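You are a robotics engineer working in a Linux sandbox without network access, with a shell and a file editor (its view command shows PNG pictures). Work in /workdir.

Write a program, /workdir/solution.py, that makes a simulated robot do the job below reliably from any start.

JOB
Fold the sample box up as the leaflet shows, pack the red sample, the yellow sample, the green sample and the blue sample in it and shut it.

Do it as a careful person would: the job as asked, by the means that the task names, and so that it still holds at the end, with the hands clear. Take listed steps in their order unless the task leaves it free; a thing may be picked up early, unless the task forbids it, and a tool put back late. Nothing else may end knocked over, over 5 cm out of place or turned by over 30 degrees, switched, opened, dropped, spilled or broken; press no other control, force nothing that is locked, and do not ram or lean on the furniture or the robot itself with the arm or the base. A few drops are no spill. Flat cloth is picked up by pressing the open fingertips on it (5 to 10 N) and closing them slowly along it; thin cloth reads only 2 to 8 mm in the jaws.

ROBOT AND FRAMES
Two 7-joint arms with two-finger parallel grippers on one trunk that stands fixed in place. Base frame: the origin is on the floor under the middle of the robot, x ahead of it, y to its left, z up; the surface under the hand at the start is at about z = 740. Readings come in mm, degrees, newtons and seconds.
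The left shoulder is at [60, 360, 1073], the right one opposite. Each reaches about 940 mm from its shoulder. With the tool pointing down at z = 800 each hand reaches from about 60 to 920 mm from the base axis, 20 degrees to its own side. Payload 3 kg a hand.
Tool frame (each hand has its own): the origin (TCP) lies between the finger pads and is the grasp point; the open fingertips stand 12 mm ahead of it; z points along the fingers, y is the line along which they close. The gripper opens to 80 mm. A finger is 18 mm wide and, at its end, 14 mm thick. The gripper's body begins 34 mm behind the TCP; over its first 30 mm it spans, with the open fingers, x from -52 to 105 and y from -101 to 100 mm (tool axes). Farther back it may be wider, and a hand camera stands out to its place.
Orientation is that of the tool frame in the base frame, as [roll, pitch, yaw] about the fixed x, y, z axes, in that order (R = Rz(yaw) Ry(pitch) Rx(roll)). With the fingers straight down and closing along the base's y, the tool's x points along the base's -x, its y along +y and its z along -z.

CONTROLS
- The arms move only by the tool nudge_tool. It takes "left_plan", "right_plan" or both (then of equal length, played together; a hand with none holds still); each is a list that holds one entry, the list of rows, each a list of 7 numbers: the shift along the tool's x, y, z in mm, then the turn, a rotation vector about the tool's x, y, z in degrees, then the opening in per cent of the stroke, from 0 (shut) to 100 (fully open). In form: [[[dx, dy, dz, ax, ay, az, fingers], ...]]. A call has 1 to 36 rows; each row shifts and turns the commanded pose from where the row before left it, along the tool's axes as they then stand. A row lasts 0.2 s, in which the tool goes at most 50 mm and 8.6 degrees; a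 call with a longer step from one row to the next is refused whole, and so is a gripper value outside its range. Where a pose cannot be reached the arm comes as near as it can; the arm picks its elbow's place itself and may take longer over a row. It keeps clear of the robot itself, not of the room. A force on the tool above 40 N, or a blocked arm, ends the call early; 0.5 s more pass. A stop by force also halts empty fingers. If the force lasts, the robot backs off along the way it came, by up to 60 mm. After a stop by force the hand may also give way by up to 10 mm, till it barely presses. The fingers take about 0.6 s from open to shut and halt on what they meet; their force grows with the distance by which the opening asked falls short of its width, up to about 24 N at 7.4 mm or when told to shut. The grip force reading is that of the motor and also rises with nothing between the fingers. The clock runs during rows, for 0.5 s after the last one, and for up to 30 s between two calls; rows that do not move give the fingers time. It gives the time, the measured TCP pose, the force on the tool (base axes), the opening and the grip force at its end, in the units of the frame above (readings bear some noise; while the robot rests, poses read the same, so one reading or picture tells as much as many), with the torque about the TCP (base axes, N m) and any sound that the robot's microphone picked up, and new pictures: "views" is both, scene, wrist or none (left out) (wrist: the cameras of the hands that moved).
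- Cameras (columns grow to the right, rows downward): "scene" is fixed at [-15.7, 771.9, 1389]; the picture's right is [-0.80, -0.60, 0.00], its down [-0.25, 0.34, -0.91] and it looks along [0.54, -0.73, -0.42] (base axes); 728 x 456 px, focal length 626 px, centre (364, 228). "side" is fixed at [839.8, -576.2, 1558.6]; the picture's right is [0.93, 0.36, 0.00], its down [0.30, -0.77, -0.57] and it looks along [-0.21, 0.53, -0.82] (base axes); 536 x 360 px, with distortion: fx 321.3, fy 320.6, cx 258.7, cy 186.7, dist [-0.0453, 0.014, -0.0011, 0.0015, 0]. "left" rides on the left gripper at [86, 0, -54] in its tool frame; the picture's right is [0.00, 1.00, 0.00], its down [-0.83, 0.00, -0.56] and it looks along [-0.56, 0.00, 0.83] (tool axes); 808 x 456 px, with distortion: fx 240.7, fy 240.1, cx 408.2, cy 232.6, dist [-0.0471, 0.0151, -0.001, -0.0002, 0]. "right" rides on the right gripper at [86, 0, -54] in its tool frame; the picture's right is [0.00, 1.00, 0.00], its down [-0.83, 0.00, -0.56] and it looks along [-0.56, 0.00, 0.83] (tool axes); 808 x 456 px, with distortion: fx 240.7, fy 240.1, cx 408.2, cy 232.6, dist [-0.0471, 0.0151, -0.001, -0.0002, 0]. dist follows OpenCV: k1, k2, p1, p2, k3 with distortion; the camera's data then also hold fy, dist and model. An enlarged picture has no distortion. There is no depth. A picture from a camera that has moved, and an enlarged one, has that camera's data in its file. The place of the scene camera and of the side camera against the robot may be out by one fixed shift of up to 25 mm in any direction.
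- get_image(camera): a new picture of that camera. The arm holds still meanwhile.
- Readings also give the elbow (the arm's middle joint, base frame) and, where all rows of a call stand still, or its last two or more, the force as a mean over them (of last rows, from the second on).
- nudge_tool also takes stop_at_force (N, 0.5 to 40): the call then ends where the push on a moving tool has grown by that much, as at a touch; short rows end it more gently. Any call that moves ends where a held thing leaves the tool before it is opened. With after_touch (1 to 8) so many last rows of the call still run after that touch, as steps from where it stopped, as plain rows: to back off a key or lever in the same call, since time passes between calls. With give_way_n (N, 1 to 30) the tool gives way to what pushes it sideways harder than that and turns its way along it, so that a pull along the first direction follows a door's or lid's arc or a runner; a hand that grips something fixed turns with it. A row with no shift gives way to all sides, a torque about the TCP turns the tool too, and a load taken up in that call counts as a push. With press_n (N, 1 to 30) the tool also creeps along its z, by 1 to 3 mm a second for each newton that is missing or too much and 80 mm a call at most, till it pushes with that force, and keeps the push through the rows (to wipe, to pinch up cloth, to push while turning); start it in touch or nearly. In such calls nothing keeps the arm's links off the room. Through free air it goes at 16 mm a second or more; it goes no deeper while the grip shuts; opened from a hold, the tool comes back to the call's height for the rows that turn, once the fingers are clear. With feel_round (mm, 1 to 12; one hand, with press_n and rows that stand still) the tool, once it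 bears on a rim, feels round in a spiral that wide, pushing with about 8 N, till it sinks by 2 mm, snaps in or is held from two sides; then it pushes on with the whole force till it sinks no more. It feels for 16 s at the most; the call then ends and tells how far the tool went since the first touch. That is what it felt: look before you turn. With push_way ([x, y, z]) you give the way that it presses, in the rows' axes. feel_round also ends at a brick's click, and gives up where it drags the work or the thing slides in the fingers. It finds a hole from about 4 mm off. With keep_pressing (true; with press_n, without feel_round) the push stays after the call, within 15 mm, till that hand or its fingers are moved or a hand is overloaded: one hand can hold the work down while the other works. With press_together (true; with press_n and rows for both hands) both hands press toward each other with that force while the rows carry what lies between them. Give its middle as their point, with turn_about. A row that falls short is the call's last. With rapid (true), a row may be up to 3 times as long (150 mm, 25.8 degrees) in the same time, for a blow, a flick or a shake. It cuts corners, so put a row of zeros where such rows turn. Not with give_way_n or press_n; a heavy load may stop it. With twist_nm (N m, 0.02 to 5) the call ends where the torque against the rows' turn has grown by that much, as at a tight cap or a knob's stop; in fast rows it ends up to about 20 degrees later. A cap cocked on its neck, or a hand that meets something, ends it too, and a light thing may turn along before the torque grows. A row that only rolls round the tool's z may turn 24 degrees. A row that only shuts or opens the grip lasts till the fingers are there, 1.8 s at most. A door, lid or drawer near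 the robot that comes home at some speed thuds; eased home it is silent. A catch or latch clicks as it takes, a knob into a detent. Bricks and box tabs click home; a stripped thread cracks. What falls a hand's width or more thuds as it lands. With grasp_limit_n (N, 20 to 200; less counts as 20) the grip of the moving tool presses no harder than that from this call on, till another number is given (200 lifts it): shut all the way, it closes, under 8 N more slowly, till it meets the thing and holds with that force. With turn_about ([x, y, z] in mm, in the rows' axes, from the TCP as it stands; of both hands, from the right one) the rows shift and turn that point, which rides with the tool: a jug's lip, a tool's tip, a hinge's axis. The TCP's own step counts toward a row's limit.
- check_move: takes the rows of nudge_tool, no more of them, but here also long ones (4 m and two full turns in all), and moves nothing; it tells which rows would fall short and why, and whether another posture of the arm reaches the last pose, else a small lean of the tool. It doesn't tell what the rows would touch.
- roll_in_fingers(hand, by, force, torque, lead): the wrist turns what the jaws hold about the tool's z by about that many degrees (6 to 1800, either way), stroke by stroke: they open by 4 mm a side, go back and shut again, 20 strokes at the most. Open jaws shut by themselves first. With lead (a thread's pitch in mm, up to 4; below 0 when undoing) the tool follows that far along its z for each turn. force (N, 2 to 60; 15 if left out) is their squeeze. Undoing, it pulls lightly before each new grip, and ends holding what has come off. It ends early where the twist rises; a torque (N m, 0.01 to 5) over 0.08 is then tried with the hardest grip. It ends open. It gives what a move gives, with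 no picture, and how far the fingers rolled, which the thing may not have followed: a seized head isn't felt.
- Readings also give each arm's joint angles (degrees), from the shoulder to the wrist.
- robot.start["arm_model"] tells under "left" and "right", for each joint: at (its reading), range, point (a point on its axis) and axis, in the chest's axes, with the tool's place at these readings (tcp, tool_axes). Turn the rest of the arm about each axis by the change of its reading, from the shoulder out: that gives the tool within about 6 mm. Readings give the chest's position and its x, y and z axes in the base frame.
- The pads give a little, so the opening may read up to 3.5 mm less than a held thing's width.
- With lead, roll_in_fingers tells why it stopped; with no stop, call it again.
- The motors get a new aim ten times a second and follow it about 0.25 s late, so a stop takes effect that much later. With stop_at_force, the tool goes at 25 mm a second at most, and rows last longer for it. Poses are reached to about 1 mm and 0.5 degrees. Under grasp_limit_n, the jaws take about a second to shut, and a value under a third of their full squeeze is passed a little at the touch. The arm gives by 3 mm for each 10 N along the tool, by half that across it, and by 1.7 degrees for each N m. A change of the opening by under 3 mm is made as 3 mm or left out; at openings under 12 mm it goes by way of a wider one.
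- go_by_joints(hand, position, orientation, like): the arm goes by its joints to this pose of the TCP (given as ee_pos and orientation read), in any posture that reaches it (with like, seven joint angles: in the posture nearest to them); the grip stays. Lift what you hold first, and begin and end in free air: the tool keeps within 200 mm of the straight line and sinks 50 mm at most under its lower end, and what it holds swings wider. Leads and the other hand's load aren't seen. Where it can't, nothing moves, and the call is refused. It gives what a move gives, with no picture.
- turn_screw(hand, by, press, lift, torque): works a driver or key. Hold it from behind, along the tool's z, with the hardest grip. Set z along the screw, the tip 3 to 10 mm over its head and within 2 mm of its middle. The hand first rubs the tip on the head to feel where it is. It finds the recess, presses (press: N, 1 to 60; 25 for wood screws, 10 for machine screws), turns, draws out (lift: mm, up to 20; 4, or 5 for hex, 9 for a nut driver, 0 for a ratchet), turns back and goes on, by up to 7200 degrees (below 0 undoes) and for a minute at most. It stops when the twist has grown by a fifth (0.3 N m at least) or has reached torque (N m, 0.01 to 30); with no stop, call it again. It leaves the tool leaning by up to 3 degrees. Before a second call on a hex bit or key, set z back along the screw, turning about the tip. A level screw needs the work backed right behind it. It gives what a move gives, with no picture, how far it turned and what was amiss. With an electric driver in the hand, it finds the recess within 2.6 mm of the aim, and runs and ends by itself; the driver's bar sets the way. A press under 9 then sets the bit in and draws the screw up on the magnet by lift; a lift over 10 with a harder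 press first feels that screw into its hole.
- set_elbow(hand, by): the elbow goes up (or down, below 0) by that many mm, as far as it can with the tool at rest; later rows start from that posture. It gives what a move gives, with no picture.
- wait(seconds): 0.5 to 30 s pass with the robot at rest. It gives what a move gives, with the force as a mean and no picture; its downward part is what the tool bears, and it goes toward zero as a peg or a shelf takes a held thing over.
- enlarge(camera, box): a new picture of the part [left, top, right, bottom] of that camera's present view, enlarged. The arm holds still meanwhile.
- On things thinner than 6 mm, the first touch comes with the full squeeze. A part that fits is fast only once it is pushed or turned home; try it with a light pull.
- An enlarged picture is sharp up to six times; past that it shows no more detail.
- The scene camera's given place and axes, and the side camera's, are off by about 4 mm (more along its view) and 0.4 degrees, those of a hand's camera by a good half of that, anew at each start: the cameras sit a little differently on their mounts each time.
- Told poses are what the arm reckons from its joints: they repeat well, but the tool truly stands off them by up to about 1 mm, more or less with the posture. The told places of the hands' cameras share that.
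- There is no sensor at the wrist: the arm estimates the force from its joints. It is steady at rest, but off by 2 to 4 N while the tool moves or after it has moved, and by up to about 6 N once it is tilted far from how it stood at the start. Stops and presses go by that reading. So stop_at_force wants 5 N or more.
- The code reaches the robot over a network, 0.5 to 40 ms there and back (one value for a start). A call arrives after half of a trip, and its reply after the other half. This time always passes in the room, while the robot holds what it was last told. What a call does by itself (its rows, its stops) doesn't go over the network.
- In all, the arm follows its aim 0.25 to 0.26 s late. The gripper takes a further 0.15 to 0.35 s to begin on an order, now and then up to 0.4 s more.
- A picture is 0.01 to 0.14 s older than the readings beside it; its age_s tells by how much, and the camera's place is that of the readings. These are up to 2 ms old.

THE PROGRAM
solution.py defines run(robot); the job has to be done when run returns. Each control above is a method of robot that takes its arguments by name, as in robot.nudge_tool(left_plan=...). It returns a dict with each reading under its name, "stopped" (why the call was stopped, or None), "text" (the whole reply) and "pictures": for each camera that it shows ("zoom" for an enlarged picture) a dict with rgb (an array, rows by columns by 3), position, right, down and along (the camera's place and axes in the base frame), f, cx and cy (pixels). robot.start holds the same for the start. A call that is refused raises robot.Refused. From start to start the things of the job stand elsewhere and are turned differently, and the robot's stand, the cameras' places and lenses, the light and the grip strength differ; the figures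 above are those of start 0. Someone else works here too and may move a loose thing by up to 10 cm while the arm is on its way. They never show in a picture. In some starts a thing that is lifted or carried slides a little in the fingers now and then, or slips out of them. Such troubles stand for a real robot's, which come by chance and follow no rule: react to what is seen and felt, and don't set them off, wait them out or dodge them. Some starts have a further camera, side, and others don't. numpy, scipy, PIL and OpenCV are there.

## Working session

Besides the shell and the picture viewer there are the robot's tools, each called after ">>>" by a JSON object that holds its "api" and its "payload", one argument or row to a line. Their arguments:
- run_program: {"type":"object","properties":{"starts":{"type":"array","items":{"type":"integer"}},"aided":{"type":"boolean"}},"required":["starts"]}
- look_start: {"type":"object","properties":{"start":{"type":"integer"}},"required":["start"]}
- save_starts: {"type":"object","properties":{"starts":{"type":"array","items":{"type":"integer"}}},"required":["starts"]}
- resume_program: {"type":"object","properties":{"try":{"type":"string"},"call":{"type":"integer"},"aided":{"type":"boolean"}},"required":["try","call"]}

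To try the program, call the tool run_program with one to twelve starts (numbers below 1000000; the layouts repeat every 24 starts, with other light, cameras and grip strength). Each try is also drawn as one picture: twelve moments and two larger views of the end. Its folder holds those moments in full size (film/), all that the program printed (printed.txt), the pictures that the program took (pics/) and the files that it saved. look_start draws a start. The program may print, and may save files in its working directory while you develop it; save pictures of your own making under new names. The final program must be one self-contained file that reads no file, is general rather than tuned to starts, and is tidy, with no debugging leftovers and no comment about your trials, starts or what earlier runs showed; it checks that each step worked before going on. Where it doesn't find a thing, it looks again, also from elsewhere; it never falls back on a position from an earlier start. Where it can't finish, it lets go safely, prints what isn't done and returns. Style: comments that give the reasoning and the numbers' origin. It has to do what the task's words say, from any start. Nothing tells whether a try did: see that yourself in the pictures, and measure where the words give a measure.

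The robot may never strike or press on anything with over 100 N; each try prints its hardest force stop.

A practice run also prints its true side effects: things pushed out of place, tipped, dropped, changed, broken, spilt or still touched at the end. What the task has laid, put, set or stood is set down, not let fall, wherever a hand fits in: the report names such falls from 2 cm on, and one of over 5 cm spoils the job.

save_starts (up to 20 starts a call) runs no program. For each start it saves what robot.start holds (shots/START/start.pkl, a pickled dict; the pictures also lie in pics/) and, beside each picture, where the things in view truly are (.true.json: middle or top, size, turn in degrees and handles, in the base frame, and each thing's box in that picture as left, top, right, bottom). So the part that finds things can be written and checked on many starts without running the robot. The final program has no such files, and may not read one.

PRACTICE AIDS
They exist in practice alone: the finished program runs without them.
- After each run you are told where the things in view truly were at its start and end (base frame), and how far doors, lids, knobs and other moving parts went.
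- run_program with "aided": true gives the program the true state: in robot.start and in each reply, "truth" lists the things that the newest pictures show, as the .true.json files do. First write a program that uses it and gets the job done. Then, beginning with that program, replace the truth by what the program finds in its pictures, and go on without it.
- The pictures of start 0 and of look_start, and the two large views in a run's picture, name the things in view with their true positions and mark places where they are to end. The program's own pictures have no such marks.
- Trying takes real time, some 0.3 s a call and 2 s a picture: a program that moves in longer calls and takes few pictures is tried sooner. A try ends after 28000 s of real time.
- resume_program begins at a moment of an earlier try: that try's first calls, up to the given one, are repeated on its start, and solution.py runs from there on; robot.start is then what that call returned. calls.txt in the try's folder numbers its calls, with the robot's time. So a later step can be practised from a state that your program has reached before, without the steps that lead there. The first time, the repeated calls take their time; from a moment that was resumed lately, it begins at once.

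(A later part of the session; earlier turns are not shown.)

```bash
cd /workdir; cat src/80_lid.py src/90_run.py; cat dev.py; cat build.py; cat last.sh all.sh
```

```text
# ---------------------------------------------------------------------------
# The back wall and the lid with its wings and flap
# ---------------------------------------------------------------------------

HIGH = 230.0  # clears the lid when it stands up
# For the wings and the flap: a point on the crease, the way out, the way along the crease.
HEMS = {("wing", 1): (vec(LID_U, -216, 0), X, -Y), ("wing", -1): (vec(-LID_U, -216, 0), -X, -Y),
        "flap": (vec(0, FLAP_V, 0), -Y, -X)}
LEANING = {"back": (-2, 95), "lid": (-4, 100)}


def raise_back(rig, work, length):
    """Tip the tray toward the left hand, so that the right gets a finger under the lid's end.

    length is how far that end lies from the back wall's crease.
    """
    def tipped(angle, opening=0):
        pivot, turn = vec(0, HALF_V + CARD / 2, 0), rot(X, -angle)
        return pivot + turn @ (vec(-20, 68.5, 40) - pivot), turn @ tool(0), opening

    axes, opening = tool(0, 40, -Y), 60 if rig.box["flap"] < 20 else 80

    def hook(v, z):
        """The tip of the lower pad at (v, z)."""
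        return vec(20, v, z) - TIP * axes[:, 2] + opening / 2 * axes[:, 1], axes, opening

    def arc(angle, radius=length - 20):
        c, s = cos_sin(angle)
        return hook(-HALF_V - radius * c, radius * s)

    rig.hover("right", hook(-85 - length, 0), HIGH)
    come_over(rig, "left", tipped(0, 40), 110)
    rig.descend("left", tipped(0, 40))
    rig.grip("left", 0)
    if not 5 < rig.width("left") < 13:
        raise Trouble("the front wall is not in the jaws")
    # The hold serves to set the box square again, which the folding has nudged.
    rig.box = rig.box.changed({key: work[key] for key in PLACE})
    rig.go("left", tipped(0), step=6, turn=3)
    rig.hover("right", hook(-85 - length, 0), HIGH)
    rig.go("left", *sweep(tipped, 0, 15, 5), step=5, turn=3)
    rig.go("right", hook(-80 - length, 75), step=20)
    rig.sync("right")
    under = 21 if rig.box["flap"] < 20 else 24
    hooked = 32 if rig.box["flap"] < 20 else 45
    rig.go("right", arc(under), *sweep(arc, under, hooked, 3), step=10)
    rig.go("left", *sweep(tipped, 15, 0, 5), (tipped(0)[0] - 3 * Z, None, None), step=4, turn=3)
    rig.go("right", *sweep(arc, hooked, 98, 12), step=12)
    rig.wait(SET_TIME)
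    rig.go("right", *sweep(arc, 98, 37, 9), arc(37, length + 30), arc(50, length + 80), step=15)
    rig.grip("left", 50)
    rig.rise("left", 110, step=20)
    rig.box = rig.box.changed({"back": 42, "lid": 5})


def bend_in_air(rig, name):
    """Pinch a wing or the flap of the leaning lid and turn the hand about its crease."""
    hinge, outward, along = HEMS[name]
    # The fingers come 30 degrees off a wing's crease: any squarer, the arm would not reach.
    cone, aside = (90, 0) if name == "flap" else (30, FINGER_HALF)
    flip = 180 * (name == ("wing", -1))  # keeps the last joint off its end

    def pinch(back, angle, lift=0.0, opening=0):
        c, s = cos_sin(angle)
        spoke = c * outward + s * Z
        c, s = cos_sin(cone)
        behind, x = c * along + s * spoke, s * along - c * spoke
        turn, shift = unfold({"back": back})["lid"]
        return (turn @ (hinge + 24 * spoke + lift * Z + TIP * behind - aside * x) + shift,
                turn @ np.stack([x, np.cross(x, behind), -behind], 1) @ rot(Z, flip), opening)

    rig.hover("right", pinch(35, 45, 60, 80), HIGH)
    hold_down(rig, "left", 0, 28, tool(-90, 8, Y))
    # The open hand comes down half turned and a little too deep, so the lid meets its pad.
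    lean = rig.box["back"] + 0.75 * rig.box["lid"] - 10
    rig.go("right", pinch(lean, 45, 60, 80), step=20)
    rig.sync("right")
    rig.go("right", pinch(lean, 45, 0, 80), step=10)
    rig.grip("right", 0)
    if not 0.5 < rig.width("right") < 6:
        raise Trouble("the card is not in the jaws")
    # By the flap, which comes last, the lid is laid down again.
    end = 0 if name == "flap" else 45
    rig.go("right", *sweep(pinch, (lean, 45), (end, 98), 8), step=12)
    rig.wait(5 if name == "flap" else 0.5)
    rig.grip("right", 50)
    rig.shift("right", -60 * rig.aimed("right")[1][:, 2], step=20)
    rig.rise("left", 110, step=20)
    rig.box = rig.box.changed({name: 50, **({"back": 6, "lid": 5} if name == "flap" else {})})


def crease_on_table(rig, name):
    """Lay a wing or the flap over onto the lid with one fingertip, the table backing the lid."""
    hinge, outward, _ = HEMS[name]
    # A wing must keep 95 degrees to pass inside the side. The flap must keep under 90: the
    # box has no latch, and only the flap's spring against the front wall holds the lid.
    if name == "flap":
        axes, lead, furthest = tool(0), 2, 128
    else:
        axes, lead, furthest, hinge = tool(90), 5, 165, hinge + 36 * Y

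    def pad(out, z):
        """The outer pad so far beyond the crease, its tip so far above it."""
        return hinge + (out - 25) * outward + (z + TIP + CARD / 2) * Z, axes, 50

    def against(angle):
        """Leading a little, since the pushed lid gives way."""
        c, s = cos_sin(angle)
        return pad(26 * c + CARD / 2 * s - lead * min(1, (180 - angle) / 60), 26 * s - CARD / 2 * c)

    rig.hover("right", pad(42, 0), 130)
    hold_down(rig, "left", 0, 28, tool(-90, 8, Y))
    glance(rig, ["right"])
    # The pad takes the cut edge 10 mm above its tip, and by it draws the lid down flat.
    edge = on_panel(name, rig.box.state, hinge + FLAP * outward) - hinge
    out, z = edge @ outward, edge[2] - CARD / 2 - 10
    rig.descend("right", pad(out + 16, z))
    rig.go("right", pad(out - 3, z), *sweep(against, 80, furthest, 8), step=4)
    rig.wait(SET_TIME)
    rig.go("right", *sweep(against, furthest, 90, 6), pad(12, 28), step=8)
    step_off(rig, "right", 100)
    rig.box = rig.box.changed({name: 0.59 * furthest})


def fold_lid(job):
    """Back wall up, wings and flap in. They set only on the table, so the wall goes up twice."""
    rig, work = job.rig, job.work

    def leaning():
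        return rig.box["back"] + rig.box["lid"] > 35

    insist(job, "raising the back wall", lambda: raise_back(rig, work, -FLAP_V + FLAP - HALF_V), leaning, LEANING, HIGH)
    for name in HEMS:
        insist(job, "bending a wing or the flap", lambda: bend_in_air(rig, name),
               lambda: rig.box[name] > 35, {**LEANING, name: (-4, 110)}, HIGH)
    for name, least in (("flap", 64), (("wing", 1), 91), (("wing", -1), 91)):
        insist(job, "creasing a wing or the flap", lambda: crease_on_table(rig, name),
               lambda: rig.box[name] > least, {name: (20, 130)})
    insist(job, "raising the back wall", lambda: raise_back(rig, work, -FLAP_V - HALF_V), leaning, LEANING, HIGH)


def shut_lid(rig):
    """The right hand swings the lid over while the left steadies the box, then tucks the flap in."""
    def on_lid(back, lid, lean=30):
        """The shut fingertips on the lid's outer face, 95 mm from its crease."""
        axes = tool(90, lean, -Y)
        turn, shift = unfold({"back": back, "lid": lid})["lid"]
        point = turn @ vec(0, LID_V - 95, -CARD / 2) + shift
        return point - TIP * axes[:, 2] - 7.5 * abs(turn[:, 2] @ axes[:, 0]) * turn[:, 2], axes, 0

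    def corner(v, z):
        """The left hand, leaning back, with its fingertips' lowest corner at (v, z)."""
        axes = tool(-90, 25, Y)
        return vec(0, v, z) - axes @ vec(-FINGER_HALF, 0, TIP), axes, 80

    def on_flap(angle):
        _, v, z = on_panel("flap", {"back": 90.5, "lid": 69, "flap": angle}, (0, FLAP_V - FLAP, -CARD / 2))
        return corner(v - 1.2, z - 2.7)

    back, lid = rig.box["back"] - 5, rig.box["lid"] - 4
    lean = np.clip(80 - 0.52 * (back + lid), 30, 60)
    behind, axes, _ = on_lid(back, lid, lean)
    rig.hover("right", (behind + vec(0, -45, 100), axes, 0), HIGH)
    hold_down(rig, "left", 0, 70, tool(-90, 45, Y), newtons=20, top=RIM)
    behind, axes, _ = on_lid(back, lid, lean)
    rig.go("right", (behind + vec(0, -45, 100), axes, 0), (behind + vec(0, -40, 5), axes, 0), step=20)
    rig.sync("right")
    upright = min(lid + 8, 58)
    rig.go("right", on_lid(back, lid, lean), *sweep(on_lid, (back, lid, lean), (88, upright, 30), 8),
           *sweep(on_lid, (88, upright), (90.5, 58), 6), step=12)
    # Straight up first: a finger that slid on the wall would drag the box along.
    rig.shift("left", 12 * Z, step=4)
    rig.shift("left", 40 * Y, step=10)
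    rig.go("left", corner(95, 62), step=5)
    rig.go("right", on_lid(90.5, 69), step=6)
    rig.go("left", on_flap(rig.box["flap"]), *sweep(on_flap, rig.box["flap"], 102, 5), step=3, hold=1)
    for angle in (75, 81):
        rig.go("right", on_lid(90, angle), step=4, hold=1)
        if rig.force("right")[2] > 15:
            raise Trouble("the lid jams")
    rig.shift("left", vec(0, 30, 10), step=10)
    rig.shift("left", vec(0, 60, 60), step=20)
    # A little past level: the lid comes up again by some degrees.
    for angle in (86, 90, 93, 96):
        rig.go("right", on_lid(90, angle), step=4, hold=1)
        if rig.force("right")[2] > 12:
            break
    rig.wait(SET_TIME)
    rig.go("right", on_lid(90, 88), on_lid(90, 80), step=2)
    rig.shift("right", vec(0, -50, 80), step=10)
    rig.box = rig.box.changed({"back": 88, "lid": 93, "flap": 86})
# ---------------------------------------------------------------------------
# The job
# ---------------------------------------------------------------------------

def get_ready(job):
    """Find everything, make room and slide the blank to where both arms can work on it."""
    rig = job.rig
    overview = survey(rig)
    job.table = Table(overview, rig.box)
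    for name in HUES:
        if not job.see(name, overview):
            search(job, name)
    job.table.map_heights(job.samples.values())
    job.work = choose_work_place(job.table, rig.box, job.samples.values())
    clear_the_way(job)
    slide_blank(rig, job.work)
    stand_clear(rig, "right")
    rig.sink["left"] += feel_height(rig, "left", 0, 95, tool(-90))


def pack_all(job):
    for name in HUES:
        pack(job, name)


def shut(job):
    rig = job.rig
    insist(job, "shutting the lid", lambda: shut_lid(rig),
           lambda: rig.box["back"] > 80 and rig.box["back"] + rig.box["lid"] > 172, LEANING, HIGH)


def run(robot):
    job = Job(robot)
    steps = [("finding the things", lambda: get_ready(job)),
             ("folding the tray", lambda: fold_tray(job)),
             ("folding the lid", lambda: fold_lid(job)),
             ("packing the samples", lambda: pack_all(job)),
             ("shutting the lid", lambda: shut(job))]
    while steps:
        try:
            steps[0][1]()
        except (Trouble, robot.Refused) as trouble:
            print(f"Stopped at: {trouble}. Not done: {', '.join(what for what, _ in steps)}.")
            let_go(job.rig)
            return
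        del steps[0]
    print("The box is folded, packed and shut.")

# ======================= development wrapper (not part of the program) =======================
import pickle, base64, traceback, time, zlib
np.set_printoptions(precision=1, suppress=True, linewidth=220)
SHORT={('side',-1):'NS',('side',1):'FS',('ear',-1,1):'NFE',('ear',1,1):'FFE',('ear',-1,-1):'NBE',('ear',1,-1):'FBE','front':'FW','top':'WT','inner':'IW','back':'BW','lid':'LID','flap':'FL',('wing',-1):'NW',('wing',1):'FWG'}
TRUE={'right side':'NS','left side':'FS','right front ear':'NFE','left front ear':'FFE','right back ear':'NBE','left back ear':'FBE','front wall':'FW','wall top':'WT','inner wall':'IW','back wall':'BW','lid':'LID','lid flap':'FL','right lid wing':'NW','left lid wing':'FWG'}
class Dev:
    n=0; T={}; rig=None; looks=[]; gap=(99,); trace=False; points={}; t0=time.time(); fmax=(0,)
class Spy:
    def __init__(s,robot): s.r=robot; s.start=robot.start; s.Refused=robot.Refused; s.see(robot.start)
    def see(s,r):
        for t in r.get('truth') or []: Dev.T[t['name'].replace('sample box ','')]=dict(t,n=Dev.n)
    def __getattr__(s,name):
        def call(**k):
            if Dev.trace and name=='nudge_tool': k['views']='wrist'
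            r=getattr(s.r,name)(**k)
            if name!='check_move': Dev.n+=1
            s.see(r)
            if 'left_joint angles' in r: Dev.extra.setdefault('calls',[]).append((Dev.n,name,{k:v for k,v in r.items() if k.startswith(('left_','right_','stopped'))},'other arm' in r['text']))
            if name=='nudge_tool':
                ex=[l for l in r['text'].split('\n') if not l.startswith(('t:','left_','right_','chest','stops so','left joints','right joints','truth','picture')) and l.strip()]
                if ex and not ('stop_at_force' in k and len(ex)==1): print(f'  #{Dev.n} TXT',[e[:170] for e in ex])
                if Dev.trace:
                    g=Dev.rig; g.reading=r; f=lambda v:','.join(f'{x:.0f}' for x in v)
                    print(f'  #{Dev.n}',*[f"{h[0]}({f(g.at(h))}) F({f(g.force(h))}) w{g.width(h):.0f}" for h in HANDS if h+'_plan' in k],true_line(Dev.trace))
            return r
        return call
def true_line(only=None):
    if 'sample box' not in Dev.T: return ''
    b=Dev.T['sample box']
    return ' '.join(f"{v}{Dev.T[k]['now']:.0f}" for k,v in TRUE.items() if k in Dev.T and Dev.T[k]['n']==Dev.n and abs(Dev.T[k]['now'])>.5 and (only is True or not only or v in only))+f" |{b['centre'][0]:.0f},{b['centre'][1]:.0f},{b['centre'][2]-741:.0f} y{wrap(b['yaw']-180):.0f} t{b['tilt']}"
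def true_state():
    if 'sample box' not in Dev.T: return None
    b=Dev.T['sample box']; inv={v:k for k,v in SHORT.items()}
    return {'x':b['centre'][0],'y':b['centre'][1],'z':740.,'yaw':wrap(b['yaw']-180),**{inv[v]:Dev.T[k]['now'] for k,v in TRUE.items() if k in Dev.T}}
def pack_view(v):
    d={k:x for k,x in v.__dict__.items() if k not in('colour','pale','hands','rgb')}; d['mount']=v.mount.copy()
    d['png']=cv2.imencode('.png',v.rgb)[1]; d['handposes']=v.handposes; return d
_View_init=View.__init__
def _vi(s,picture,mount,own,other): _View_init(s,picture,mount,own,other); s.handposes=(own,other); s.n=Dev.n
View.__init__=_vi
_fit_box=fit_box
def fit_box(box,views,scans):
    t=time.time(); r=_fit_box(box,views,scans); T=true_state()
    Dev.looks.append(dict(n=Dev.n,prior=box.state,views=[pack_view(v) for v in views],scans=scans,fit=r and r.state,truth=T))
    e=r or box; sup=support(e,views)
    line=f"#{Dev.n} look{len(views)} {'ok' if r else 'NONE'} {sup[0]}/{sup[1]} {time.time()-t:.0f}s "
    if T:
        line+=f"d({e['x']-T['x']:.1f},{e['y']-T['y']:.1f},{e['yaw']-T['yaw']:.1f}) "+' '.join(f"{SHORT[k]}{e[k]:.0f}/{T[k]:.0f}" for k in SHORT if k in T and (k in scans or abs(e[k]-T[k])>3))
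    else: line+=f"({e['x']:.1f},{e['y']:.1f},{e['yaw']:.1f}) "+' '.join(f"{SHORT[k]}{e[k]:.0f}" for k in SHORT if k in scans or abs(e[k]-box[k])>3)
    if len(views)>1 or not r or VERBOSE or np.linalg.norm(e.origin-box.origin)>4: print(line)
    return r
_BODY=[block(-22,22,-100,100,-100,-34),block(-32,32,-102,102,-100,-55),block(-52,-28,-17,17,-80,-46),block(74,112,-15,15,-80,-47),block(-48,48,-48,48,-260,-100)]
def hand_gap(a,b):
    pts=np.vstack([HAND_POINTS,finger_points(a[2])])@a[1].T+a[0]; q=(pts-b[0])@b[1]
    S=_BODY+[block(-9,9,s*b[2]/2,s*(b[2]/2+15),-34,12) for s in(-1,1)]
    return min((q@x.normals.T-x.offsets).max(1).min() for x in S)
_paths=Rig.paths
def _p(s,routes,step,turn):
    P=_paths(s,routes,step,turn); n=len(next(iter(P.values())))
    for i in range(n):
        a,b=[(q[0]+s.offset(h),q[1],q[2]) for h in HANDS for q in [P[h][i] if h in P else s.aim[h]]]
        if np.linalg.norm(a[0]-b[0])<330:
            g=min(hand_gap(a,b),hand_gap(b,a))
            if g<Dev.gap[0]: Dev.gap=(g,Dev.n+1)
    return P
Rig.paths=_p
def stage(name):
    f=globals()[name]
    def w(*a,**k):
        job=Dev.job; tag=name+str([x for x in a[1:] if isinstance(x,(int,str,tuple))] or '')
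        Dev.points[Dev.n]=(tag,job_state(job)); Dev.gap=(99,); n0=Dev.n; old=Dev.trace
        if name in TRACE: Dev.trace=TRACE[name]
        print(f'>> #{Dev.n} {tag} t={job.rig.reading["t"]:.0f} real={time.time()-Dev.t0:.0f}')
        try: return f(*a,**k)
        finally:
            Dev.trace=old
            if Dev.gap[0]<12: print('   hand gap',round(Dev.gap[0]),'at',Dev.gap[1])
    globals()[name]=w
def job_state(job):
    g=job.rig; d=dict(box=g.box.state,mount=g.mount,sink=g.sink,aim=g.aim,clicks=g.clicks)
    for k,v in job.__dict__.items():
        if k=='table' and v is not None: d[k]={a:b for a,b in v.__dict__.items() if a in('level','edge','right_end','left_end','heights')}
        elif k=='samples': d[k]={a:b and (b.foot,b.yaw) for a,b in v.items()}
        elif k=='work' and v is not None: d[k]=v.state
        elif k!='rig': d[k]=v
    return zlib.compress(pickle.dumps(d))
def load_state(job,blob):
    d=pickle.loads(zlib.decompress(base64.b64decode(blob))); g=job.rig
    g.box=Box(d.pop('box')); g.mount=d.pop('mount'); g.sink=d.pop('sink'); g.aim=d.pop('aim'); g.clicks=d.pop('clicks')
    for k,v in d.items():
        if k=='table' and v is not None: job.table=Table.__new__(Table); job.table.__dict__.update(v)
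        elif k=='samples': job.samples={a:b and Sample(*b) for a,b in v.items()}
        elif k=='work' and v is not None: job.work=Box(v)
        else: setattr(job,k,v)
for _n in STAGES:
    if _n in globals(): stage(_n)
_Job_init=Job.__init__
def _ji(s,robot):
    _Job_init(s,robot); Dev.job=s; Dev.rig=s.rig
    if RESUME: load_state(s,RESUME[1]); Dev.n=RESUME[0]
Job.__init__=_ji
_run=run
def run(robot):
    Dev.n=0; Dev.T={}; Dev.looks=[]; Dev.points={}; Dev.t0=time.time(); Dev.extra={}
    try: (globals().get('experiment') or _run)(Spy(robot))
    except Exception: print(traceback.format_exc()[-900:])
    finally:
        print('END',Dev.n,true_line(),f'real={time.time()-Dev.t0:.0f}')
        pickle.dump(dict(looks=Dev.looks,points=Dev.points,extra=Dev.extra,T=Dev.T),open('data.pkl','wb'))
        print('\n'*4000)
_see=Job.see
def _s(job,name,views,near=None):
    t=time.time(); ok=_see(job,name,views,near); T=Dev.T.get(name+' sample'); s=job.samples.get(name)
    Dev.extra.setdefault('sees',[]).append(dict(n=Dev.n,name=name,views=[pack_view(v) for v in views],box=job.rig.box.state,ok=ok,fit=s and (s.foot,s.yaw),truth=T))
    if not ok: print(f'#{Dev.n} see {name} NONE')
    elif T:
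        d=s.foot[:2]-T['centre'][:2]; a=wrap(s.yaw-T['yaw'],180)
        if VERBOSE or np.linalg.norm(d)>2.5 or abs(a)>4: print(f"#{Dev.n} see {name} d({d[0]:.1f},{d[1]:.1f},{a:.0f}) tilt{T.get('tilt')} {time.time()-t:.0f}s")
    elif VERBOSE: print(f'#{Dev.n} see {name}',s.foot,round(s.yaw))
    return ok
Job.see=_s
_carry=carry
def carry(job,name,plan):
    h,g,o,t=plan; s=job.samples[name]
    print(f"   {h} cost{g.cost:.0f}{' E' if g.size>50 else ''} askew{g.askew} open{o} ({s.foot[0]:.0f},{s.foot[1]:.0f})->({t.foot[0]:.0f},{t.foot[1]:.0f},{t.yaw:.0f})")
    r=_carry(job,name,plan); T=Dev.T.get(name+' sample')
    if T: print('   ',r,'off',np.array(T['centre'])-t.foot,round(wrap(T['yaw']-t.yaw,180)),'tilt',T.get('tilt'),true_line(['BW']))
    return r
_mh=Table.map_heights
def _m(s,samples):
    _mh(s,samples); Dev.extra['table']=dict(views=[pack_view(v) for v in s.views],box=Dev.rig.box.state,heights=s.heights,samples={k:(v.foot,v.yaw) for k,v in Dev.job.samples.items()})
    print(f'   edge{s.edge:.0f} ends {s.right_end:.0f} {s.left_end:.0f}')
Table.map_heights=_m
#!/usr/bin/env python3
"""build.py [final] [--resume RUN CALL] [--exp FILE] [--trace name=A,B ...] [-v]"""
import sys,glob,pickle,base64,py_compile
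a=sys.argv[1:]
src='\n\n'.join(open(f).read().rstrip('\n')+'\n' for f in sorted(glob.glob('/workdir/src/*.py')))
src=src.replace('import Rotation\n\n\n#','import Rotation\n\n#')
if 'final' not in a:
    res=None; tr={}; ex=''
    if '--resume' in a:
        i=a.index('--resume'); P=pickle.load(open(glob.glob(f'/workdir/runs/{a[i+1]}*/data.pkl')[0],'rb'))['points']; n=int(a[i+2])
        res=(n,base64.b64encode(P[n][1]).decode()); print('resume at',n,P[n][0])
    if '--exp' in a: ex=open(a[a.index('--exp')+1]).read()
    for x in a:
        if '=' in x: k,v=x.split('='); tr[k]=v.split(',') if v else True
    st='survey slide_blank raise_side turn_ear lift_inner_wall raise_front roll_inner_wall press_tabs_home raise_back bend_in_air crease_on_table pack shut_lid'.split()
    src+=f'\nRESUME={res!r}\nTRACE={tr!r}\nVERBOSE={"-v" in a}\nSTAGES={st!r}\n'+open('/workdir/dev.py').read()+ex
open('/workdir/solution.py','w').write(src); py_compile.compile('/workdir/solution.py',doraise=True); print(len(src.splitlines()),'lines')
#!/bin/bash
d=$(ls -d runs/* | sort -V | tail -1); echo $d; grep -v '^\s*$' $d/printed.txt | cut -c1-${1:-230}
#!/bin/bash
# prints the printed.txt of all starts of the newest run
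n=$(ls -d runs/* | sort -V | tail -1 | sed 's/_start.*//')
for d in $(ls -d ${n}_start* | sort -V); do echo "== $d"; grep -v '^\s*$' $d/printed.txt | grep -E "${2:-.}" | cut -c1-${1:-200}; done
```

```bash
cd /workdir; cp -r src /tmp/src_ctx9_start; ./build.py
```

```text
2125 lines
```

>>> {"api": "run_program", "payload": {
  "starts": [2,11,4,13,16,6],
  "aided": true
}}

```text
start 2: the program ran to its end; ended at 91 s after 59 calls; force stops 1, the hardest at 40 N; side effects: none; picture: runs/072_start2/film.png
truly, at the start (base frame, mm): sample box middle [629.0, -302.0, 741.0], turned -164.0 degrees; red sample middle [556.0, 10.0, 755.0], turned -87.0 degrees; sample box inside top [630.0, -304.0, 743.0], turned -164.0 degrees; yellow sample middle [594.0, -89.0, 755.0], turned 4.0 degrees; green sample middle [769.0, -119.0, 755.0], turned 101.0 degrees; blue sample middle [848.0, -84.0, 755.0], turned 35.0 degrees; sample box right side middle [520.0, -334.0, 741.0], turned to 0.0 degrees (shut 90.0, open 0.0); sample box right back ear middle [546.0, -424.0, 741.0], turned to 0.0 degrees (shut 90.0, open 0.0); sample box right front ear middle [493.0, -241.0, 741.0], turned to -0.0 degrees (shut 90.0, open 0.0); piston needle middle [397.0, 110.0, 772.0], turned 90.0 degrees; sample box right lid wing middle [581.0, -510.0, 741.0], turned to 0.0 degrees (shut 90.0, open 0.0); sample box back wall middle [656.0, -393.0, 741.0], turned to -0.0 degrees (shut 90.0, open 0.0); piston needle middle [397.0, 160.0, 772.0], turned 90.0 degrees; sample box inner wall middle [589.0, -162.0, 741.0], turned to 0.0 degrees (shut 90.0, open 0.0); sample box front wall middle [603.0, -211.0, 741.0], turned to -0.0 degrees (shut 90.0, open 0.0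); sample box lid middle [680.0, -478.0, 741.0], turned to -0.0 degrees (shut 90.0, open 0.0)
truly, at the end (base frame, mm): sample box middle [620.0, -279.0, 742.0], turned -164.0 degrees; red sample middle [556.0, 10.0, 755.0], turned -87.0 degrees; sample box inside top [620.0, -281.0, 743.0], turned -164.0 degrees; yellow sample middle [618.0, 10.0, 755.0], turned 0.0 degrees; green sample middle [769.0, -119.0, 755.0], turned 101.0 degrees; blue sample middle [848.0, -84.0, 755.0], turned 35.0 degrees; sample box back wall middle [646.0, -370.0, 742.0], turned to -0.0 degrees (shut 90.0, open 0.0); sample box right back ear middle [537.0, -401.0, 742.0], turned to 0.1 degrees (shut 90.0, open 0.0); sample box left back ear middle [756.0, -337.0, 742.0], turned to 0.0 degrees (shut 90.0, open 0.0); sample box lid middle [671.0, -455.0, 742.0], turned to 0.0 degrees (shut 90.0, open 0.0); sample box right side middle [510.0, -311.0, 742.0], turned to 0.0 degrees (shut 90.0, open 0.0); sample box left side middle [729.0, -247.0, 742.0], turned to 0.0 degrees (shut 90.0, open 0.0); sample box front wall middle [593.0, -189.0, 742.0], turned to 0.0 degrees (shut 90.0, open 0.0); sample box right lid wing middle [572.0, -487.0, 742.0], turned to 0.0 degrees (shut 90.0, open 0.0); sample box left lid wing middle [772.0, -429.0, 742.0], turned to 0.0 degrees (shut 90.0, open 0.0); sample box wall top middle [586.0, -164.0, 742.0], turned to -0.0 degrees (shut 90.0, open 0.0)
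truly, parts that move: sample box right side turns from 90 (shut) to 0 (open) degrees: 0 at the start, 0 to 0 on the way, 0 at the end; sample box right back ear turns from 90 (shut) to 0 (open) degrees: 0 at the start, 0 to 0.1 on the way, 0.1 at the end; sample box right front ear turns from 90 (shut) to 0 (open) degrees: -0 at the start, -0 to -0 on the way, 0 at the end; sample box right lid wing turns from 90 (shut) to 0 (open) degrees: 0 at the start, 0 to 0 on the way, 0 at the end; sample box back wall turns from 90 (shut) to 0 (open) degrees: -0 at the start, -0 to -0 on the way, -0 at the end; sample box inner wall turns from 90 (shut) to 0 (open) degrees: 0 at the start, 0 to 0 on the way, -0 at the end; sample box front wall turns from 90 (shut) to 0 (open) degrees: -0 at the start, -0 to -0 on the way, 0 at the end; sample box lid turns from 90 (shut) to 0 (open) degrees: -0 at the start, -0 to -0 on the way, 0 at the end

start 11: the program ran to its end; ended at 970 s after 499 calls; force stops 2, the hardest at 48 N; side effects: none; picture: runs/072_start11/film.png
truly, at the start (base frame, mm): sample box middle [699.0, -31.0, 741.0], turned 165.0 degrees; red sample middle [600.0, 188.0, 755.0], turned -114.0 degrees; sample box inside top [698.0, -33.0, 743.0], turned 165.0 degrees; yellow sample middle [681.0, 185.0, 755.0], turned -86.0 degrees; green sample middle [916.0, 159.0, 755.0], turned 11.0 degrees; blue sample middle [762.0, 209.0, 755.0], turned -173.0 degrees; piston needle middle [447.0, 360.0, 772.0], turned 90.0 degrees; piston needle middle [447.0, 310.0, 772.0], turned 90.0 degrees; sample box lid middle [653.0, -209.0, 741.0], turned to -0.0 degrees (shut 90.0, open 0.0); piston needle middle [447.0, 410.0, 772.0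], turned 90.0 degrees; sample box back wall middle [675.0, -123.0, 741.0], turned to -0.0 degrees (shut 90.0, open 0.0); sample box right lid wing middle [551.0, -186.0, 741.0], turned to 0.0 degrees (shut 90.0, open 0.0); sample box lid flap middle [632.0, -291.0, 741.0], turned to 0.0 degrees (shut 90.0, open 0.0); valve spring middle [399.0, 360.0, 760.0], turned 90.0 degrees; sample box right back ear middle [565.0, -94.0, 741.0], turned to 0.0 degrees (shut 90.0, open 0.0); valve spring middle [399.0, 310.0, 760.0], turned 90.0 degrees
truly, at the end (base frame, mm): sample box middle [632.0, -189.0, 742.0], turned -179.0 degrees; red sample middle [600.0, 188.0, 755.0], turned -114.0 degrees; sample box inside top [632.0, -191.0, 743.0], turned -179.0 degrees; yellow sample middle [816.0, 146.0, 755.0], turned 150.0 degrees; green sample middle [916.0, 159.0, 755.0], turned 11.0 degrees; blue sample middle [762.0, 209.0, 755.0], turned -173.0 degrees; sample box right back ear middle [560.0, -262.0, 770.0], turned to 80.8 degrees (shut 90.0, open 0.0); sample box left back ear middle [706.0, -260.0, 770.0], turned to 81.9 degrees (shut 90.0, open 0.0); sample box back wall middle [633.0, -283.0, 742.0], turned to -0.2 degrees (shut 90.0, open 0.0); sample box lid middle [635.0, -372.0, 741.0], turned to 0.2 degrees (shut 90.0, open 0.0); sample box right side middle [535.0, -190.0, 763.0], turned to 75.2 degrees (shut 90.0, open 0.0); sample box right lid wing middle [531.0, -377.0, 741.0], turned to 0.0 degrees (shut 90.0, open 0.0); sample box left side middle [729.0, -188.0, 764.0], turned to 75.4 degrees (shut 90.0, open 0.0); sample box left lid wing middle [739.0, -374.0, 742.0], turned to 0.1 degrees (shut 90.0, open 0.0); sample box right front ear middle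 [561.0, -123.0, 771.0], turned to 93.0 degrees (shut 90.0, open 0.0); sample box lid flap middle [636.0, -457.0, 742.0], turned to 0.0 degrees (shut 90.0, open 0.0)
truly, parts that move: sample box lid turns from 90 (shut) to 0 (open) degrees: -0 at the start, -0.1 to 0.2 on the way, 0.2 at the end; sample box back wall turns from 90 (shut) to 0 (open) degrees: -0 at the start, -0.2 to 0.1 on the way, -0.2 at the end; sample box right lid wing turns from 90 (shut) to 0 (open) degrees: 0 at the start, 0 to 0 on the way, 0 at the end; sample box lid flap turns from 90 (shut) to 0 (open) degrees: 0 at the start, 0 to 0 on the way, 0 at the end; sample box right back ear turns from 90 (shut) to 0 (open) degrees: 0 at the start, -41.5 to 149.5 on the way, 80.8 at the end; sample box right front ear turns from 90 (shut) to 0 (open) degrees: -0 at the start, -41.5 to 154.3 on the way, 93 at the end; sample box right side turns from 90 (shut) to 0 (open) degrees: 0 at the start, -0.8 to 149.9 on the way, 75.2 at the end; sample box inner wall turns from 90 (shut) to 0 (open) degrees: 0 at the start, -0.7 to 24.5 on the way, 23.5 at the end

start 4: the program ran to its end; ended at 934 s after 447 calls; force stops 0; side effects: none; picture: runs/072_start4/film.png
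truly, at the start (base frame, mm): sample box middle [725.0, -115.0, 741.0], turned -167.0 degrees; red sample middle [603.0, 107.0, 755.0], turned -53.0 degrees; sample box inside top [725.0, -117.0, 743.0], turned -167.0 degrees; yellow sample middle [762.0, 138.0, 755.0], turned -68.0 degrees; green sample middle [630.0, 212.0, 755.0], turned 126.0 degrees; blue sample middle [922.0, 167.0, 755.0], turned -140.0 degrees; piston needle middle [447.0, 360.0, 772.0], turned 90.0 degrees; piston needle middle [447.0, 410.0, 772.0], turned 90.0 degrees; piston needle middle [447.0, 310.0, 772.0], turned 90.0 degrees; sample box right back ear middle [636.0, -233.0, 741.0], turned to 0.0 degrees (shut 90.0, open 0.0); sample box right side middle [614.0, -142.0, 741.0], turned to 0.0 degrees (shut 90.0, open 0.0); sample box back wall middle [747.0, -207.0, 741.0], turned to -0.0 degrees (shut 90.0, open 0.0); blue bonnet middle [463.0, 490.0, 770.0], turned 90.0 degrees; needle stand middle [423.0, 360.0, 757.0], turned -90.0 degrees; sample box right lid wing middle [667.0, -320.0, 741.0], turned to 0.0 degrees (shut 90.0, open 0.0); sample box lid middle [767.0, -294.0, 741.0], turned to -0.0 degrees (shut 90.0, open 0.0)
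truly, at the end (base frame, mm): sample box middle [619.0, -148.0, 741.0], turned -180.0 degrees; red sample middle [603.0, 107.0, 755.0], turned -53.0 degrees; sample box inside top [619.0, -150.0, 743.0], turned -180.0 degrees; yellow sample middle [762.0, 138.0, 755.0], turned -68.0 degrees; green sample middle [630.0, 212.0, 755.0], turned 126.0 degrees; blue sample middle [922.0, 167.0, 755.0], turned -140.0 degrees; sample box lid flap middle [619.0, -382.0, 842.0], turned to 1.1 degrees (shut 90.0, open 0.0); sample box lid middle [619.0, -317.0, 789.0], turned to 31.7 degrees (shut 90.0, open 0.0); sample box right lid wing middle [515.0, -319.0, 791.0], turned to 0.1 degrees (shut 90.0, open 0.0); sample box right back ear middle [552.0, -220.0, 764.0], turned to 81.4 degrees (shut 90.0, open 0.0); sample box left lid wing middle [723.0, -319.0, 791.0], turned to 0.2 degrees (shut 90.0, open 0.0); sample box left back ear middle [686.0, -221.0, 764.0], turned to 80.5 degrees (shut 90.0, open 0.0); sample box back wall middle [619.0, -242.0, 744.0], turned to 7.2 degrees (shut 90.0, open 0.0); piston needle middle [447.0, 310.0, 772.0], turned 90.0 degrees; sample box right side middle [527.0, -148.0, 764.0], turned to 89.0 degrees (shut 90.0, open 0.0); sample box wall top middle [619.0, -80.0, 787.0], turned to 85.2 degrees (shut 90.0, open 0.0)
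truly, parts that move: sample box right back ear turns from 90 (shut) to 0 (open) degrees: 0 at the start, -27.9 to 149.3 on the way, 81.4 at the end; sample box right side turns from 90 (shut) to 0 (open) degrees: 0 at the start, -1.7 to 146.5 on the way, 89 at the end; sample box back wall turns from 90 (shut) to 0 (open) degrees: -0 at the start, -0.5 to 7.2 on the way, 7.2 at the end; sample box right lid wing turns from 90 (shut) to 0 (open) degrees: 0 at the start, 0 to 0.1 on the way, 0.1 at the end; sample box lid turns from 90 (shut) to 0 (open) degrees: -0 at the start, -0.1 to 81 on the way, 31.7 at the end; sample box inner wall turns from 90 (shut) to 0 (open) degrees: 0 at the start, -0.5 to 105 on the way, 93.9 at the end; sample box right front ear turns from 90 (shut) to 0 (open) degrees: -0 at the start, -27.9 to 150.7 on the way, 89.6 at the end; sample box wall top turns from 90 (shut) to 0 (open) degrees: -0 at the start, -0.1 to 98.8 on the way, 85.2 at the end

start 13: the program ran to its end; ended at 83 s after 52 calls; force stops 0; side effects: none; picture: runs/072_start13/film.png
truly, at the start (base frame, mm): sample box middle [686.0, -272.0, 741.0], turned 169.0 degrees; red sample middle [631.0, -23.0, 755.0], turned -105.0 degrees; sample box inside top [686.0, -274.0, 743.0], turned 169.0 degrees; yellow sample middle [768.0, -55.0, 755.0], turned 66.0 degrees; green sample middle [836.0, -105.0, 755.0], turned 109.0 degrees; blue sample middle [709.0, 37.0, 755.0], turned -125.0 degrees; piston needle middle [447.0, 110.0, 772.0], turned 90.0 degrees; piston needle middle [447.0, 160.0, 772.0], turned 90.0 degrees; sample box right side middle [574.0, -250.0, 741.0], turned to 0.0 degrees (shut 90.0, open 0.0); piston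 needle middle [447.0, 210.0, 772.0], turned 90.0 degrees; sample box right back ear middle [557.0, -342.0, 741.0], turned to 0.0 degrees (shut 90.0, open 0.0); valve spring middle [399.0, 110.0, 760.0], turned 90.0 degrees; valve spring middle [399.0, 160.0, 760.0], turned 90.0 degrees; needle stand middle [423.0, 160.0, 757.0], turned -90.0 degrees; sample box right front ear middle [592.0, -155.0, 741.0], turned to -0.0 degrees (shut 90.0, open 0.0); valve spring middle [399.0, 210.0, 760.0], turned 90.0 degrees
truly, at the end (base frame, mm): sample box middle [686.0, -272.0, 742.0], turned 169.0 degrees; red sample middle [634.0, 11.0, 755.0], turned 180.0 degrees; sample box inside top [686.0, -273.0, 743.0], turned 169.0 degrees; yellow sample middle [768.0, -55.0, 755.0], turned 66.0 degrees; green sample middle [836.0, -105.0, 755.0], turned 109.0 degrees; blue sample middle [709.0, 37.0, 755.0], turned -125.0 degrees; sample box right front ear middle [593.0, -155.0, 742.0], turned to 0.0 degrees (shut 90.0, open 0.0); sample box inner wall middle [714.0, -129.0, 742.0], turned to -0.0 degrees (shut 90.0, open 0.0); sample box wall top middle [709.0, -154.0, 742.0], turned to -0.0 degrees (shut 90.0, open 0.0); sample box front wall middle [704.0, -179.0, 742.0], turned to 0.0 degrees (shut 90.0, open 0.0); sample box right side middle [574.0, -250.0, 742.0], turned to 0.0 degrees (shut 90.0, open 0.0); piston needle middle [447.0, 110.0, 772.0], turned 90.0 degrees; piston needle middle [447.0, 210.0, 772.0], turned 90.0 degrees; blue bonnet middle [463.0, 290.0, 770.0], turned 90.0 degrees; sample box left front ear middle [817.0, -198.0, 741.0], turned to 0.0 degrees (shut 90.0, open 0.0); piston needle middle [447.0, 160.0, 772.0], turned 90.0 degrees
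truly, parts that move: sample box right side turns from 90 (shut) to 0 (open) degrees: 0 at the start, 0 to 0 on the way, 0 at the end; sample box right back ear turns from 90 (shut) to 0 (open) degrees: 0 at the start, 0 to 0 on the way, 0 at the end; sample box right front ear turns from 90 (shut) to 0 (open) degrees: -0 at the start, -0 to -0 on the way, 0 at the end; sample box back wall turns from 90 (shut) to 0 (open) degrees: -0 at the start, -0 to -0 on the way, -0 at the end; sample box lid turns from 90 (shut) to 0 (open) degrees: -0 at the start, -0 to -0 on the way, 0 at the end; sample box left back ear turns from 90 (shut) to 0 (open) degrees: 0 at the start, 0 to 0 on the way, 0 at the end; sample box left side turns from 90 (shut) to 0 (open) degrees: 0 at the start, 0 to 0 on the way, 0 at the end; sample box front wall turns from 90 (shut) to 0 (open) degrees: -0 at the start, -0 to -0 on the way, 0 at the end

start 16: the program ran to its end; ended at 852 s after 411 calls; force stops 0; side effects: none; picture: runs/072_start16/film.png
truly, at the start (base frame, mm): sample box middle [714.0, -124.0, 741.0], turned -179.0 degrees; red sample middle [554.0, 130.0, 755.0], turned -1.0 degrees; sample box inside top [714.0, -125.0, 743.0], turned -179.0 degrees; yellow sample middle [894.0, 58.0, 755.0], turned -73.0 degrees; green sample middle [542.0, 24.0, 755.0], turned 91.0 degrees; blue sample middle [835.0, 68.0, 755.0], turned 79.0 degrees; piston needle middle [397.0, 210.0, 772.0], turned 90.0 degrees; sample box right back ear middle [603.0, -220.0, 741.0], turned to 0.0 degrees (shut 90.0, open 0.0); sample box right lid wing middle [615.0, -312.0, 741.0], turned to 0.0 degrees (shut 90.0, open 0.0); piston needle middle [397.0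, 260.0, 772.0], turned 90.0 degrees; sample box right side middle [600.0, -126.0, 741.0], turned to 0.0 degrees (shut 90.0, open 0.0); piston needle middle [397.0, 310.0, 772.0], turned 90.0 degrees; valve spring middle [349.0, 210.0, 760.0], turned 90.0 degrees; valve spring middle [349.0, 260.0, 760.0], turned 90.0 degrees; needle stand middle [373.0, 260.0, 757.0], turned -90.0 degrees; sample box back wall middle [716.0, -218.0, 741.0], turned to -0.0 degrees (shut 90.0, open 0.0)
truly, at the end (base frame, mm): sample box middle [594.0, -249.0, 741.0], turned 180.0 degrees; red sample middle [554.0, 130.0, 755.0], turned -1.0 degrees; sample box inside top [594.0, -250.0, 743.0], turned 180.0 degrees; yellow sample middle [894.0, 58.0, 755.0], turned -73.0 degrees; green sample middle [542.0, 24.0, 755.0], turned 91.0 degrees; blue sample middle [835.0, 68.0, 755.0], turned 79.0 degrees; sample box lid flap middle [594.0, -488.0, 832.0], turned to 1.2 degrees (shut 90.0, open 0.0); sample box lid middle [594.0, -419.0, 783.0], turned to 31.7 degrees (shut 90.0, open 0.0); sample box right lid wing middle [490.0, -422.0, 785.0], turned to 0.1 degrees (shut 90.0, open 0.0); sample box right back ear middle [528.0, -321.0, 764.0], turned to 80.3 degrees (shut 90.0, open 0.0); sample box left back ear middle [661.0, -321.0, 764.0], turned to 80.9 degrees (shut 90.0, open 0.0); sample box left lid wing middle [698.0, -422.0, 785.0], turned to 0.1 degrees (shut 90.0, open 0.0); sample box back wall middle [594.0, -343.0, 743.0], turned to 3.7 degrees (shut 90.0, open 0.0); sample box right side middle [503.0, -248.0, 764.0], turned to 89.7 degrees (shut 90.0, open 0.0); sample box wall top middle [594.0, -180.0, 787.0], turned to 84.6 degrees (shut 90.0, open 0.0); sample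 box left side middle [686.0, -249.0, 764.0], turned to 89.7 degrees (shut 90.0, open 0.0)
truly, parts that move: sample box right back ear turns from 90 (shut) to 0 (open) degrees: 0 at the start, -61.1 to 148.6 on the way, 80.3 at the end; sample box right lid wing turns from 90 (shut) to 0 (open) degrees: 0 at the start, 0 to 0.1 on the way, 0.1 at the end; sample box right side turns from 90 (shut) to 0 (open) degrees: 0 at the start, -1.4 to 155.3 on the way, 89.7 at the end; sample box back wall turns from 90 (shut) to 0 (open) degrees: -0 at the start, -1.9 to 3.8 on the way, 3.7 at the end; sample box lid turns from 90 (shut) to 0 (open) degrees: -0 at the start, -0.1 to 53.5 on the way, 31.7 at the end; sample box right front ear turns from 90 (shut) to 0 (open) degrees: -0 at the start, -61.1 to 149.5 on the way, 89.6 at the end; sample box lid flap turns from 90 (shut) to 0 (open) degrees: 0 at the start, 0 to 1.9 on the way, 1.2 at the end; sample box left back ear turns from 90 (shut) to 0 (open) degrees: 0 at the start, -35.5 to 149.2 on the way, 80.9 at the end

start 6: the program ran to its end; ended at 128 s after 82 calls; force stops 0; side effects: none; picture: runs/072_start6/film.png
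truly, at the start (base frame, mm): sample box middle [663.0, -309.0, 741.0], turned 165.0 degrees; red sample middle [542.0, 30.0, 755.0], turned -165.0 degrees; sample box inside top [663.0, -310.0, 743.0], turned 165.0 degrees; yellow sample middle [631.0, 20.0, 755.0], turned -38.0 degrees; green sample middle [535.0, -83.0, 755.0], turned -81.0 degrees; blue sample middle [639.0, -72.0, 755.0], turned 135.0 degrees; sample box right side middle [553.0, -279.0, 741.0], turned to 0.0 degrees (shut 90.0, open 0.0); sample box right back ear middle [529.0, -370.0, 741.0], turned to 0.0 degrees (shut 90.0, open 0.0); piston needle middle [397.0, 110.0, 772.0], turned 90.0 degrees; sample box right front ear middle [577.0, -186.0, 741.0], turned to -0.0 degrees (shut 90.0, open 0.0); piston needle middle [397.0, 160.0, 772.0], turned 90.0 degrees; sample box right lid wing middle [515.0, -462.0, 741.0], turned to 0.0 degrees (shut 90.0, open 0.0); valve spring middle [349.0, 110.0, 760.0], turned 90.0 degrees; valve spring middle [349.0, 160.0, 760.0], turned 90.0 degrees; piston needle middle [397.0, 210.0, 772.0], turned 90.0 degrees; sample box back wall middle [639.0, -400.0, 741.0], turned to -0.0 degrees (shut 90.0, open 0.0)
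truly, at the end (base frame, mm): sample box middle [663.0, -309.0, 742.0], turned 165.0 degrees; red sample middle [542.0, 30.0, 755.0], turned -165.0 degrees; sample box inside top [663.0, -310.0, 743.0], turned 165.0 degrees; yellow sample middle [631.0, 20.0, 755.0], turned -38.0 degrees; green sample middle [767.0, -77.0, 755.0], turned 150.0 degrees; blue sample middle [710.0, -19.0, 755.0], turned -60.0 degrees; sample box inner wall middle [700.0, -168.0, 742.0], turned to -0.0 degrees (shut 90.0, open 0.0); sample box wall top middle [694.0, -192.0, 742.0], turned to -0.0 degrees (shut 90.0, open 0.0); sample box front wall middle [687.0, -217.0, 742.0], turned to 0.0 degrees (shut 90.0, open 0.0); sample box left front ear middle [798.0, -244.0, 742.0], turned to 0.0 degrees (shut 90.0, open 0.0); sample box right front ear middle [578.0, -186.0, 742.0], turned to 0.0 degrees (shut 90.0, open 0.0); sample box left side middle [773.0, -338.0, 742.0], turned to 0.0 degrees (shut 90.0, open 0.0); leaflet middle [941.0, -308.0, 873.0], turned -89.0 degrees; piston needle middle [397.0, 110.0, 772.0], turned 90.0 degrees; piston needle middle [397.0, 160.0, 772.0], turned 90.0 degrees; sample box right side middle [553.0, -279.0, 742.0], turned to 0.0 degrees (shut 90.0, open 0.0)
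truly, parts that move: sample box right side turns from 90 (shut) to 0 (open) degrees: 0 at the start, 0 to 0 on the way, 0 at the end; sample box right back ear turns from 90 (shut) to 0 (open) degrees: 0 at the start, 0 to 0 on the way, 0 at the end; sample box right front ear turns from 90 (shut) to 0 (open) degrees: -0 at the start, -0 to -0 on the way, 0 at the end; sample box right lid wing turns from 90 (shut) to 0 (open) degrees: 0 at the start, 0 to 0 on the way, 0 at the end; sample box back wall turns from 90 (shut) to 0 (open) degrees: -0 at the start, -0 to -0 on the way, -0 at the end; sample box front wall turns from 90 (shut) to 0 (open) degrees: -0 at the start, -0 to -0 on the way, 0 at the end; sample box lid turns from 90 (shut) to 0 (open) degrees: -0 at the start, -0 to -0 on the way, -0 at the end; sample box left back ear turns from 90 (shut) to 0 (open) degrees: 0 at the start, 0 to 0 on the way, 0 at the end
```

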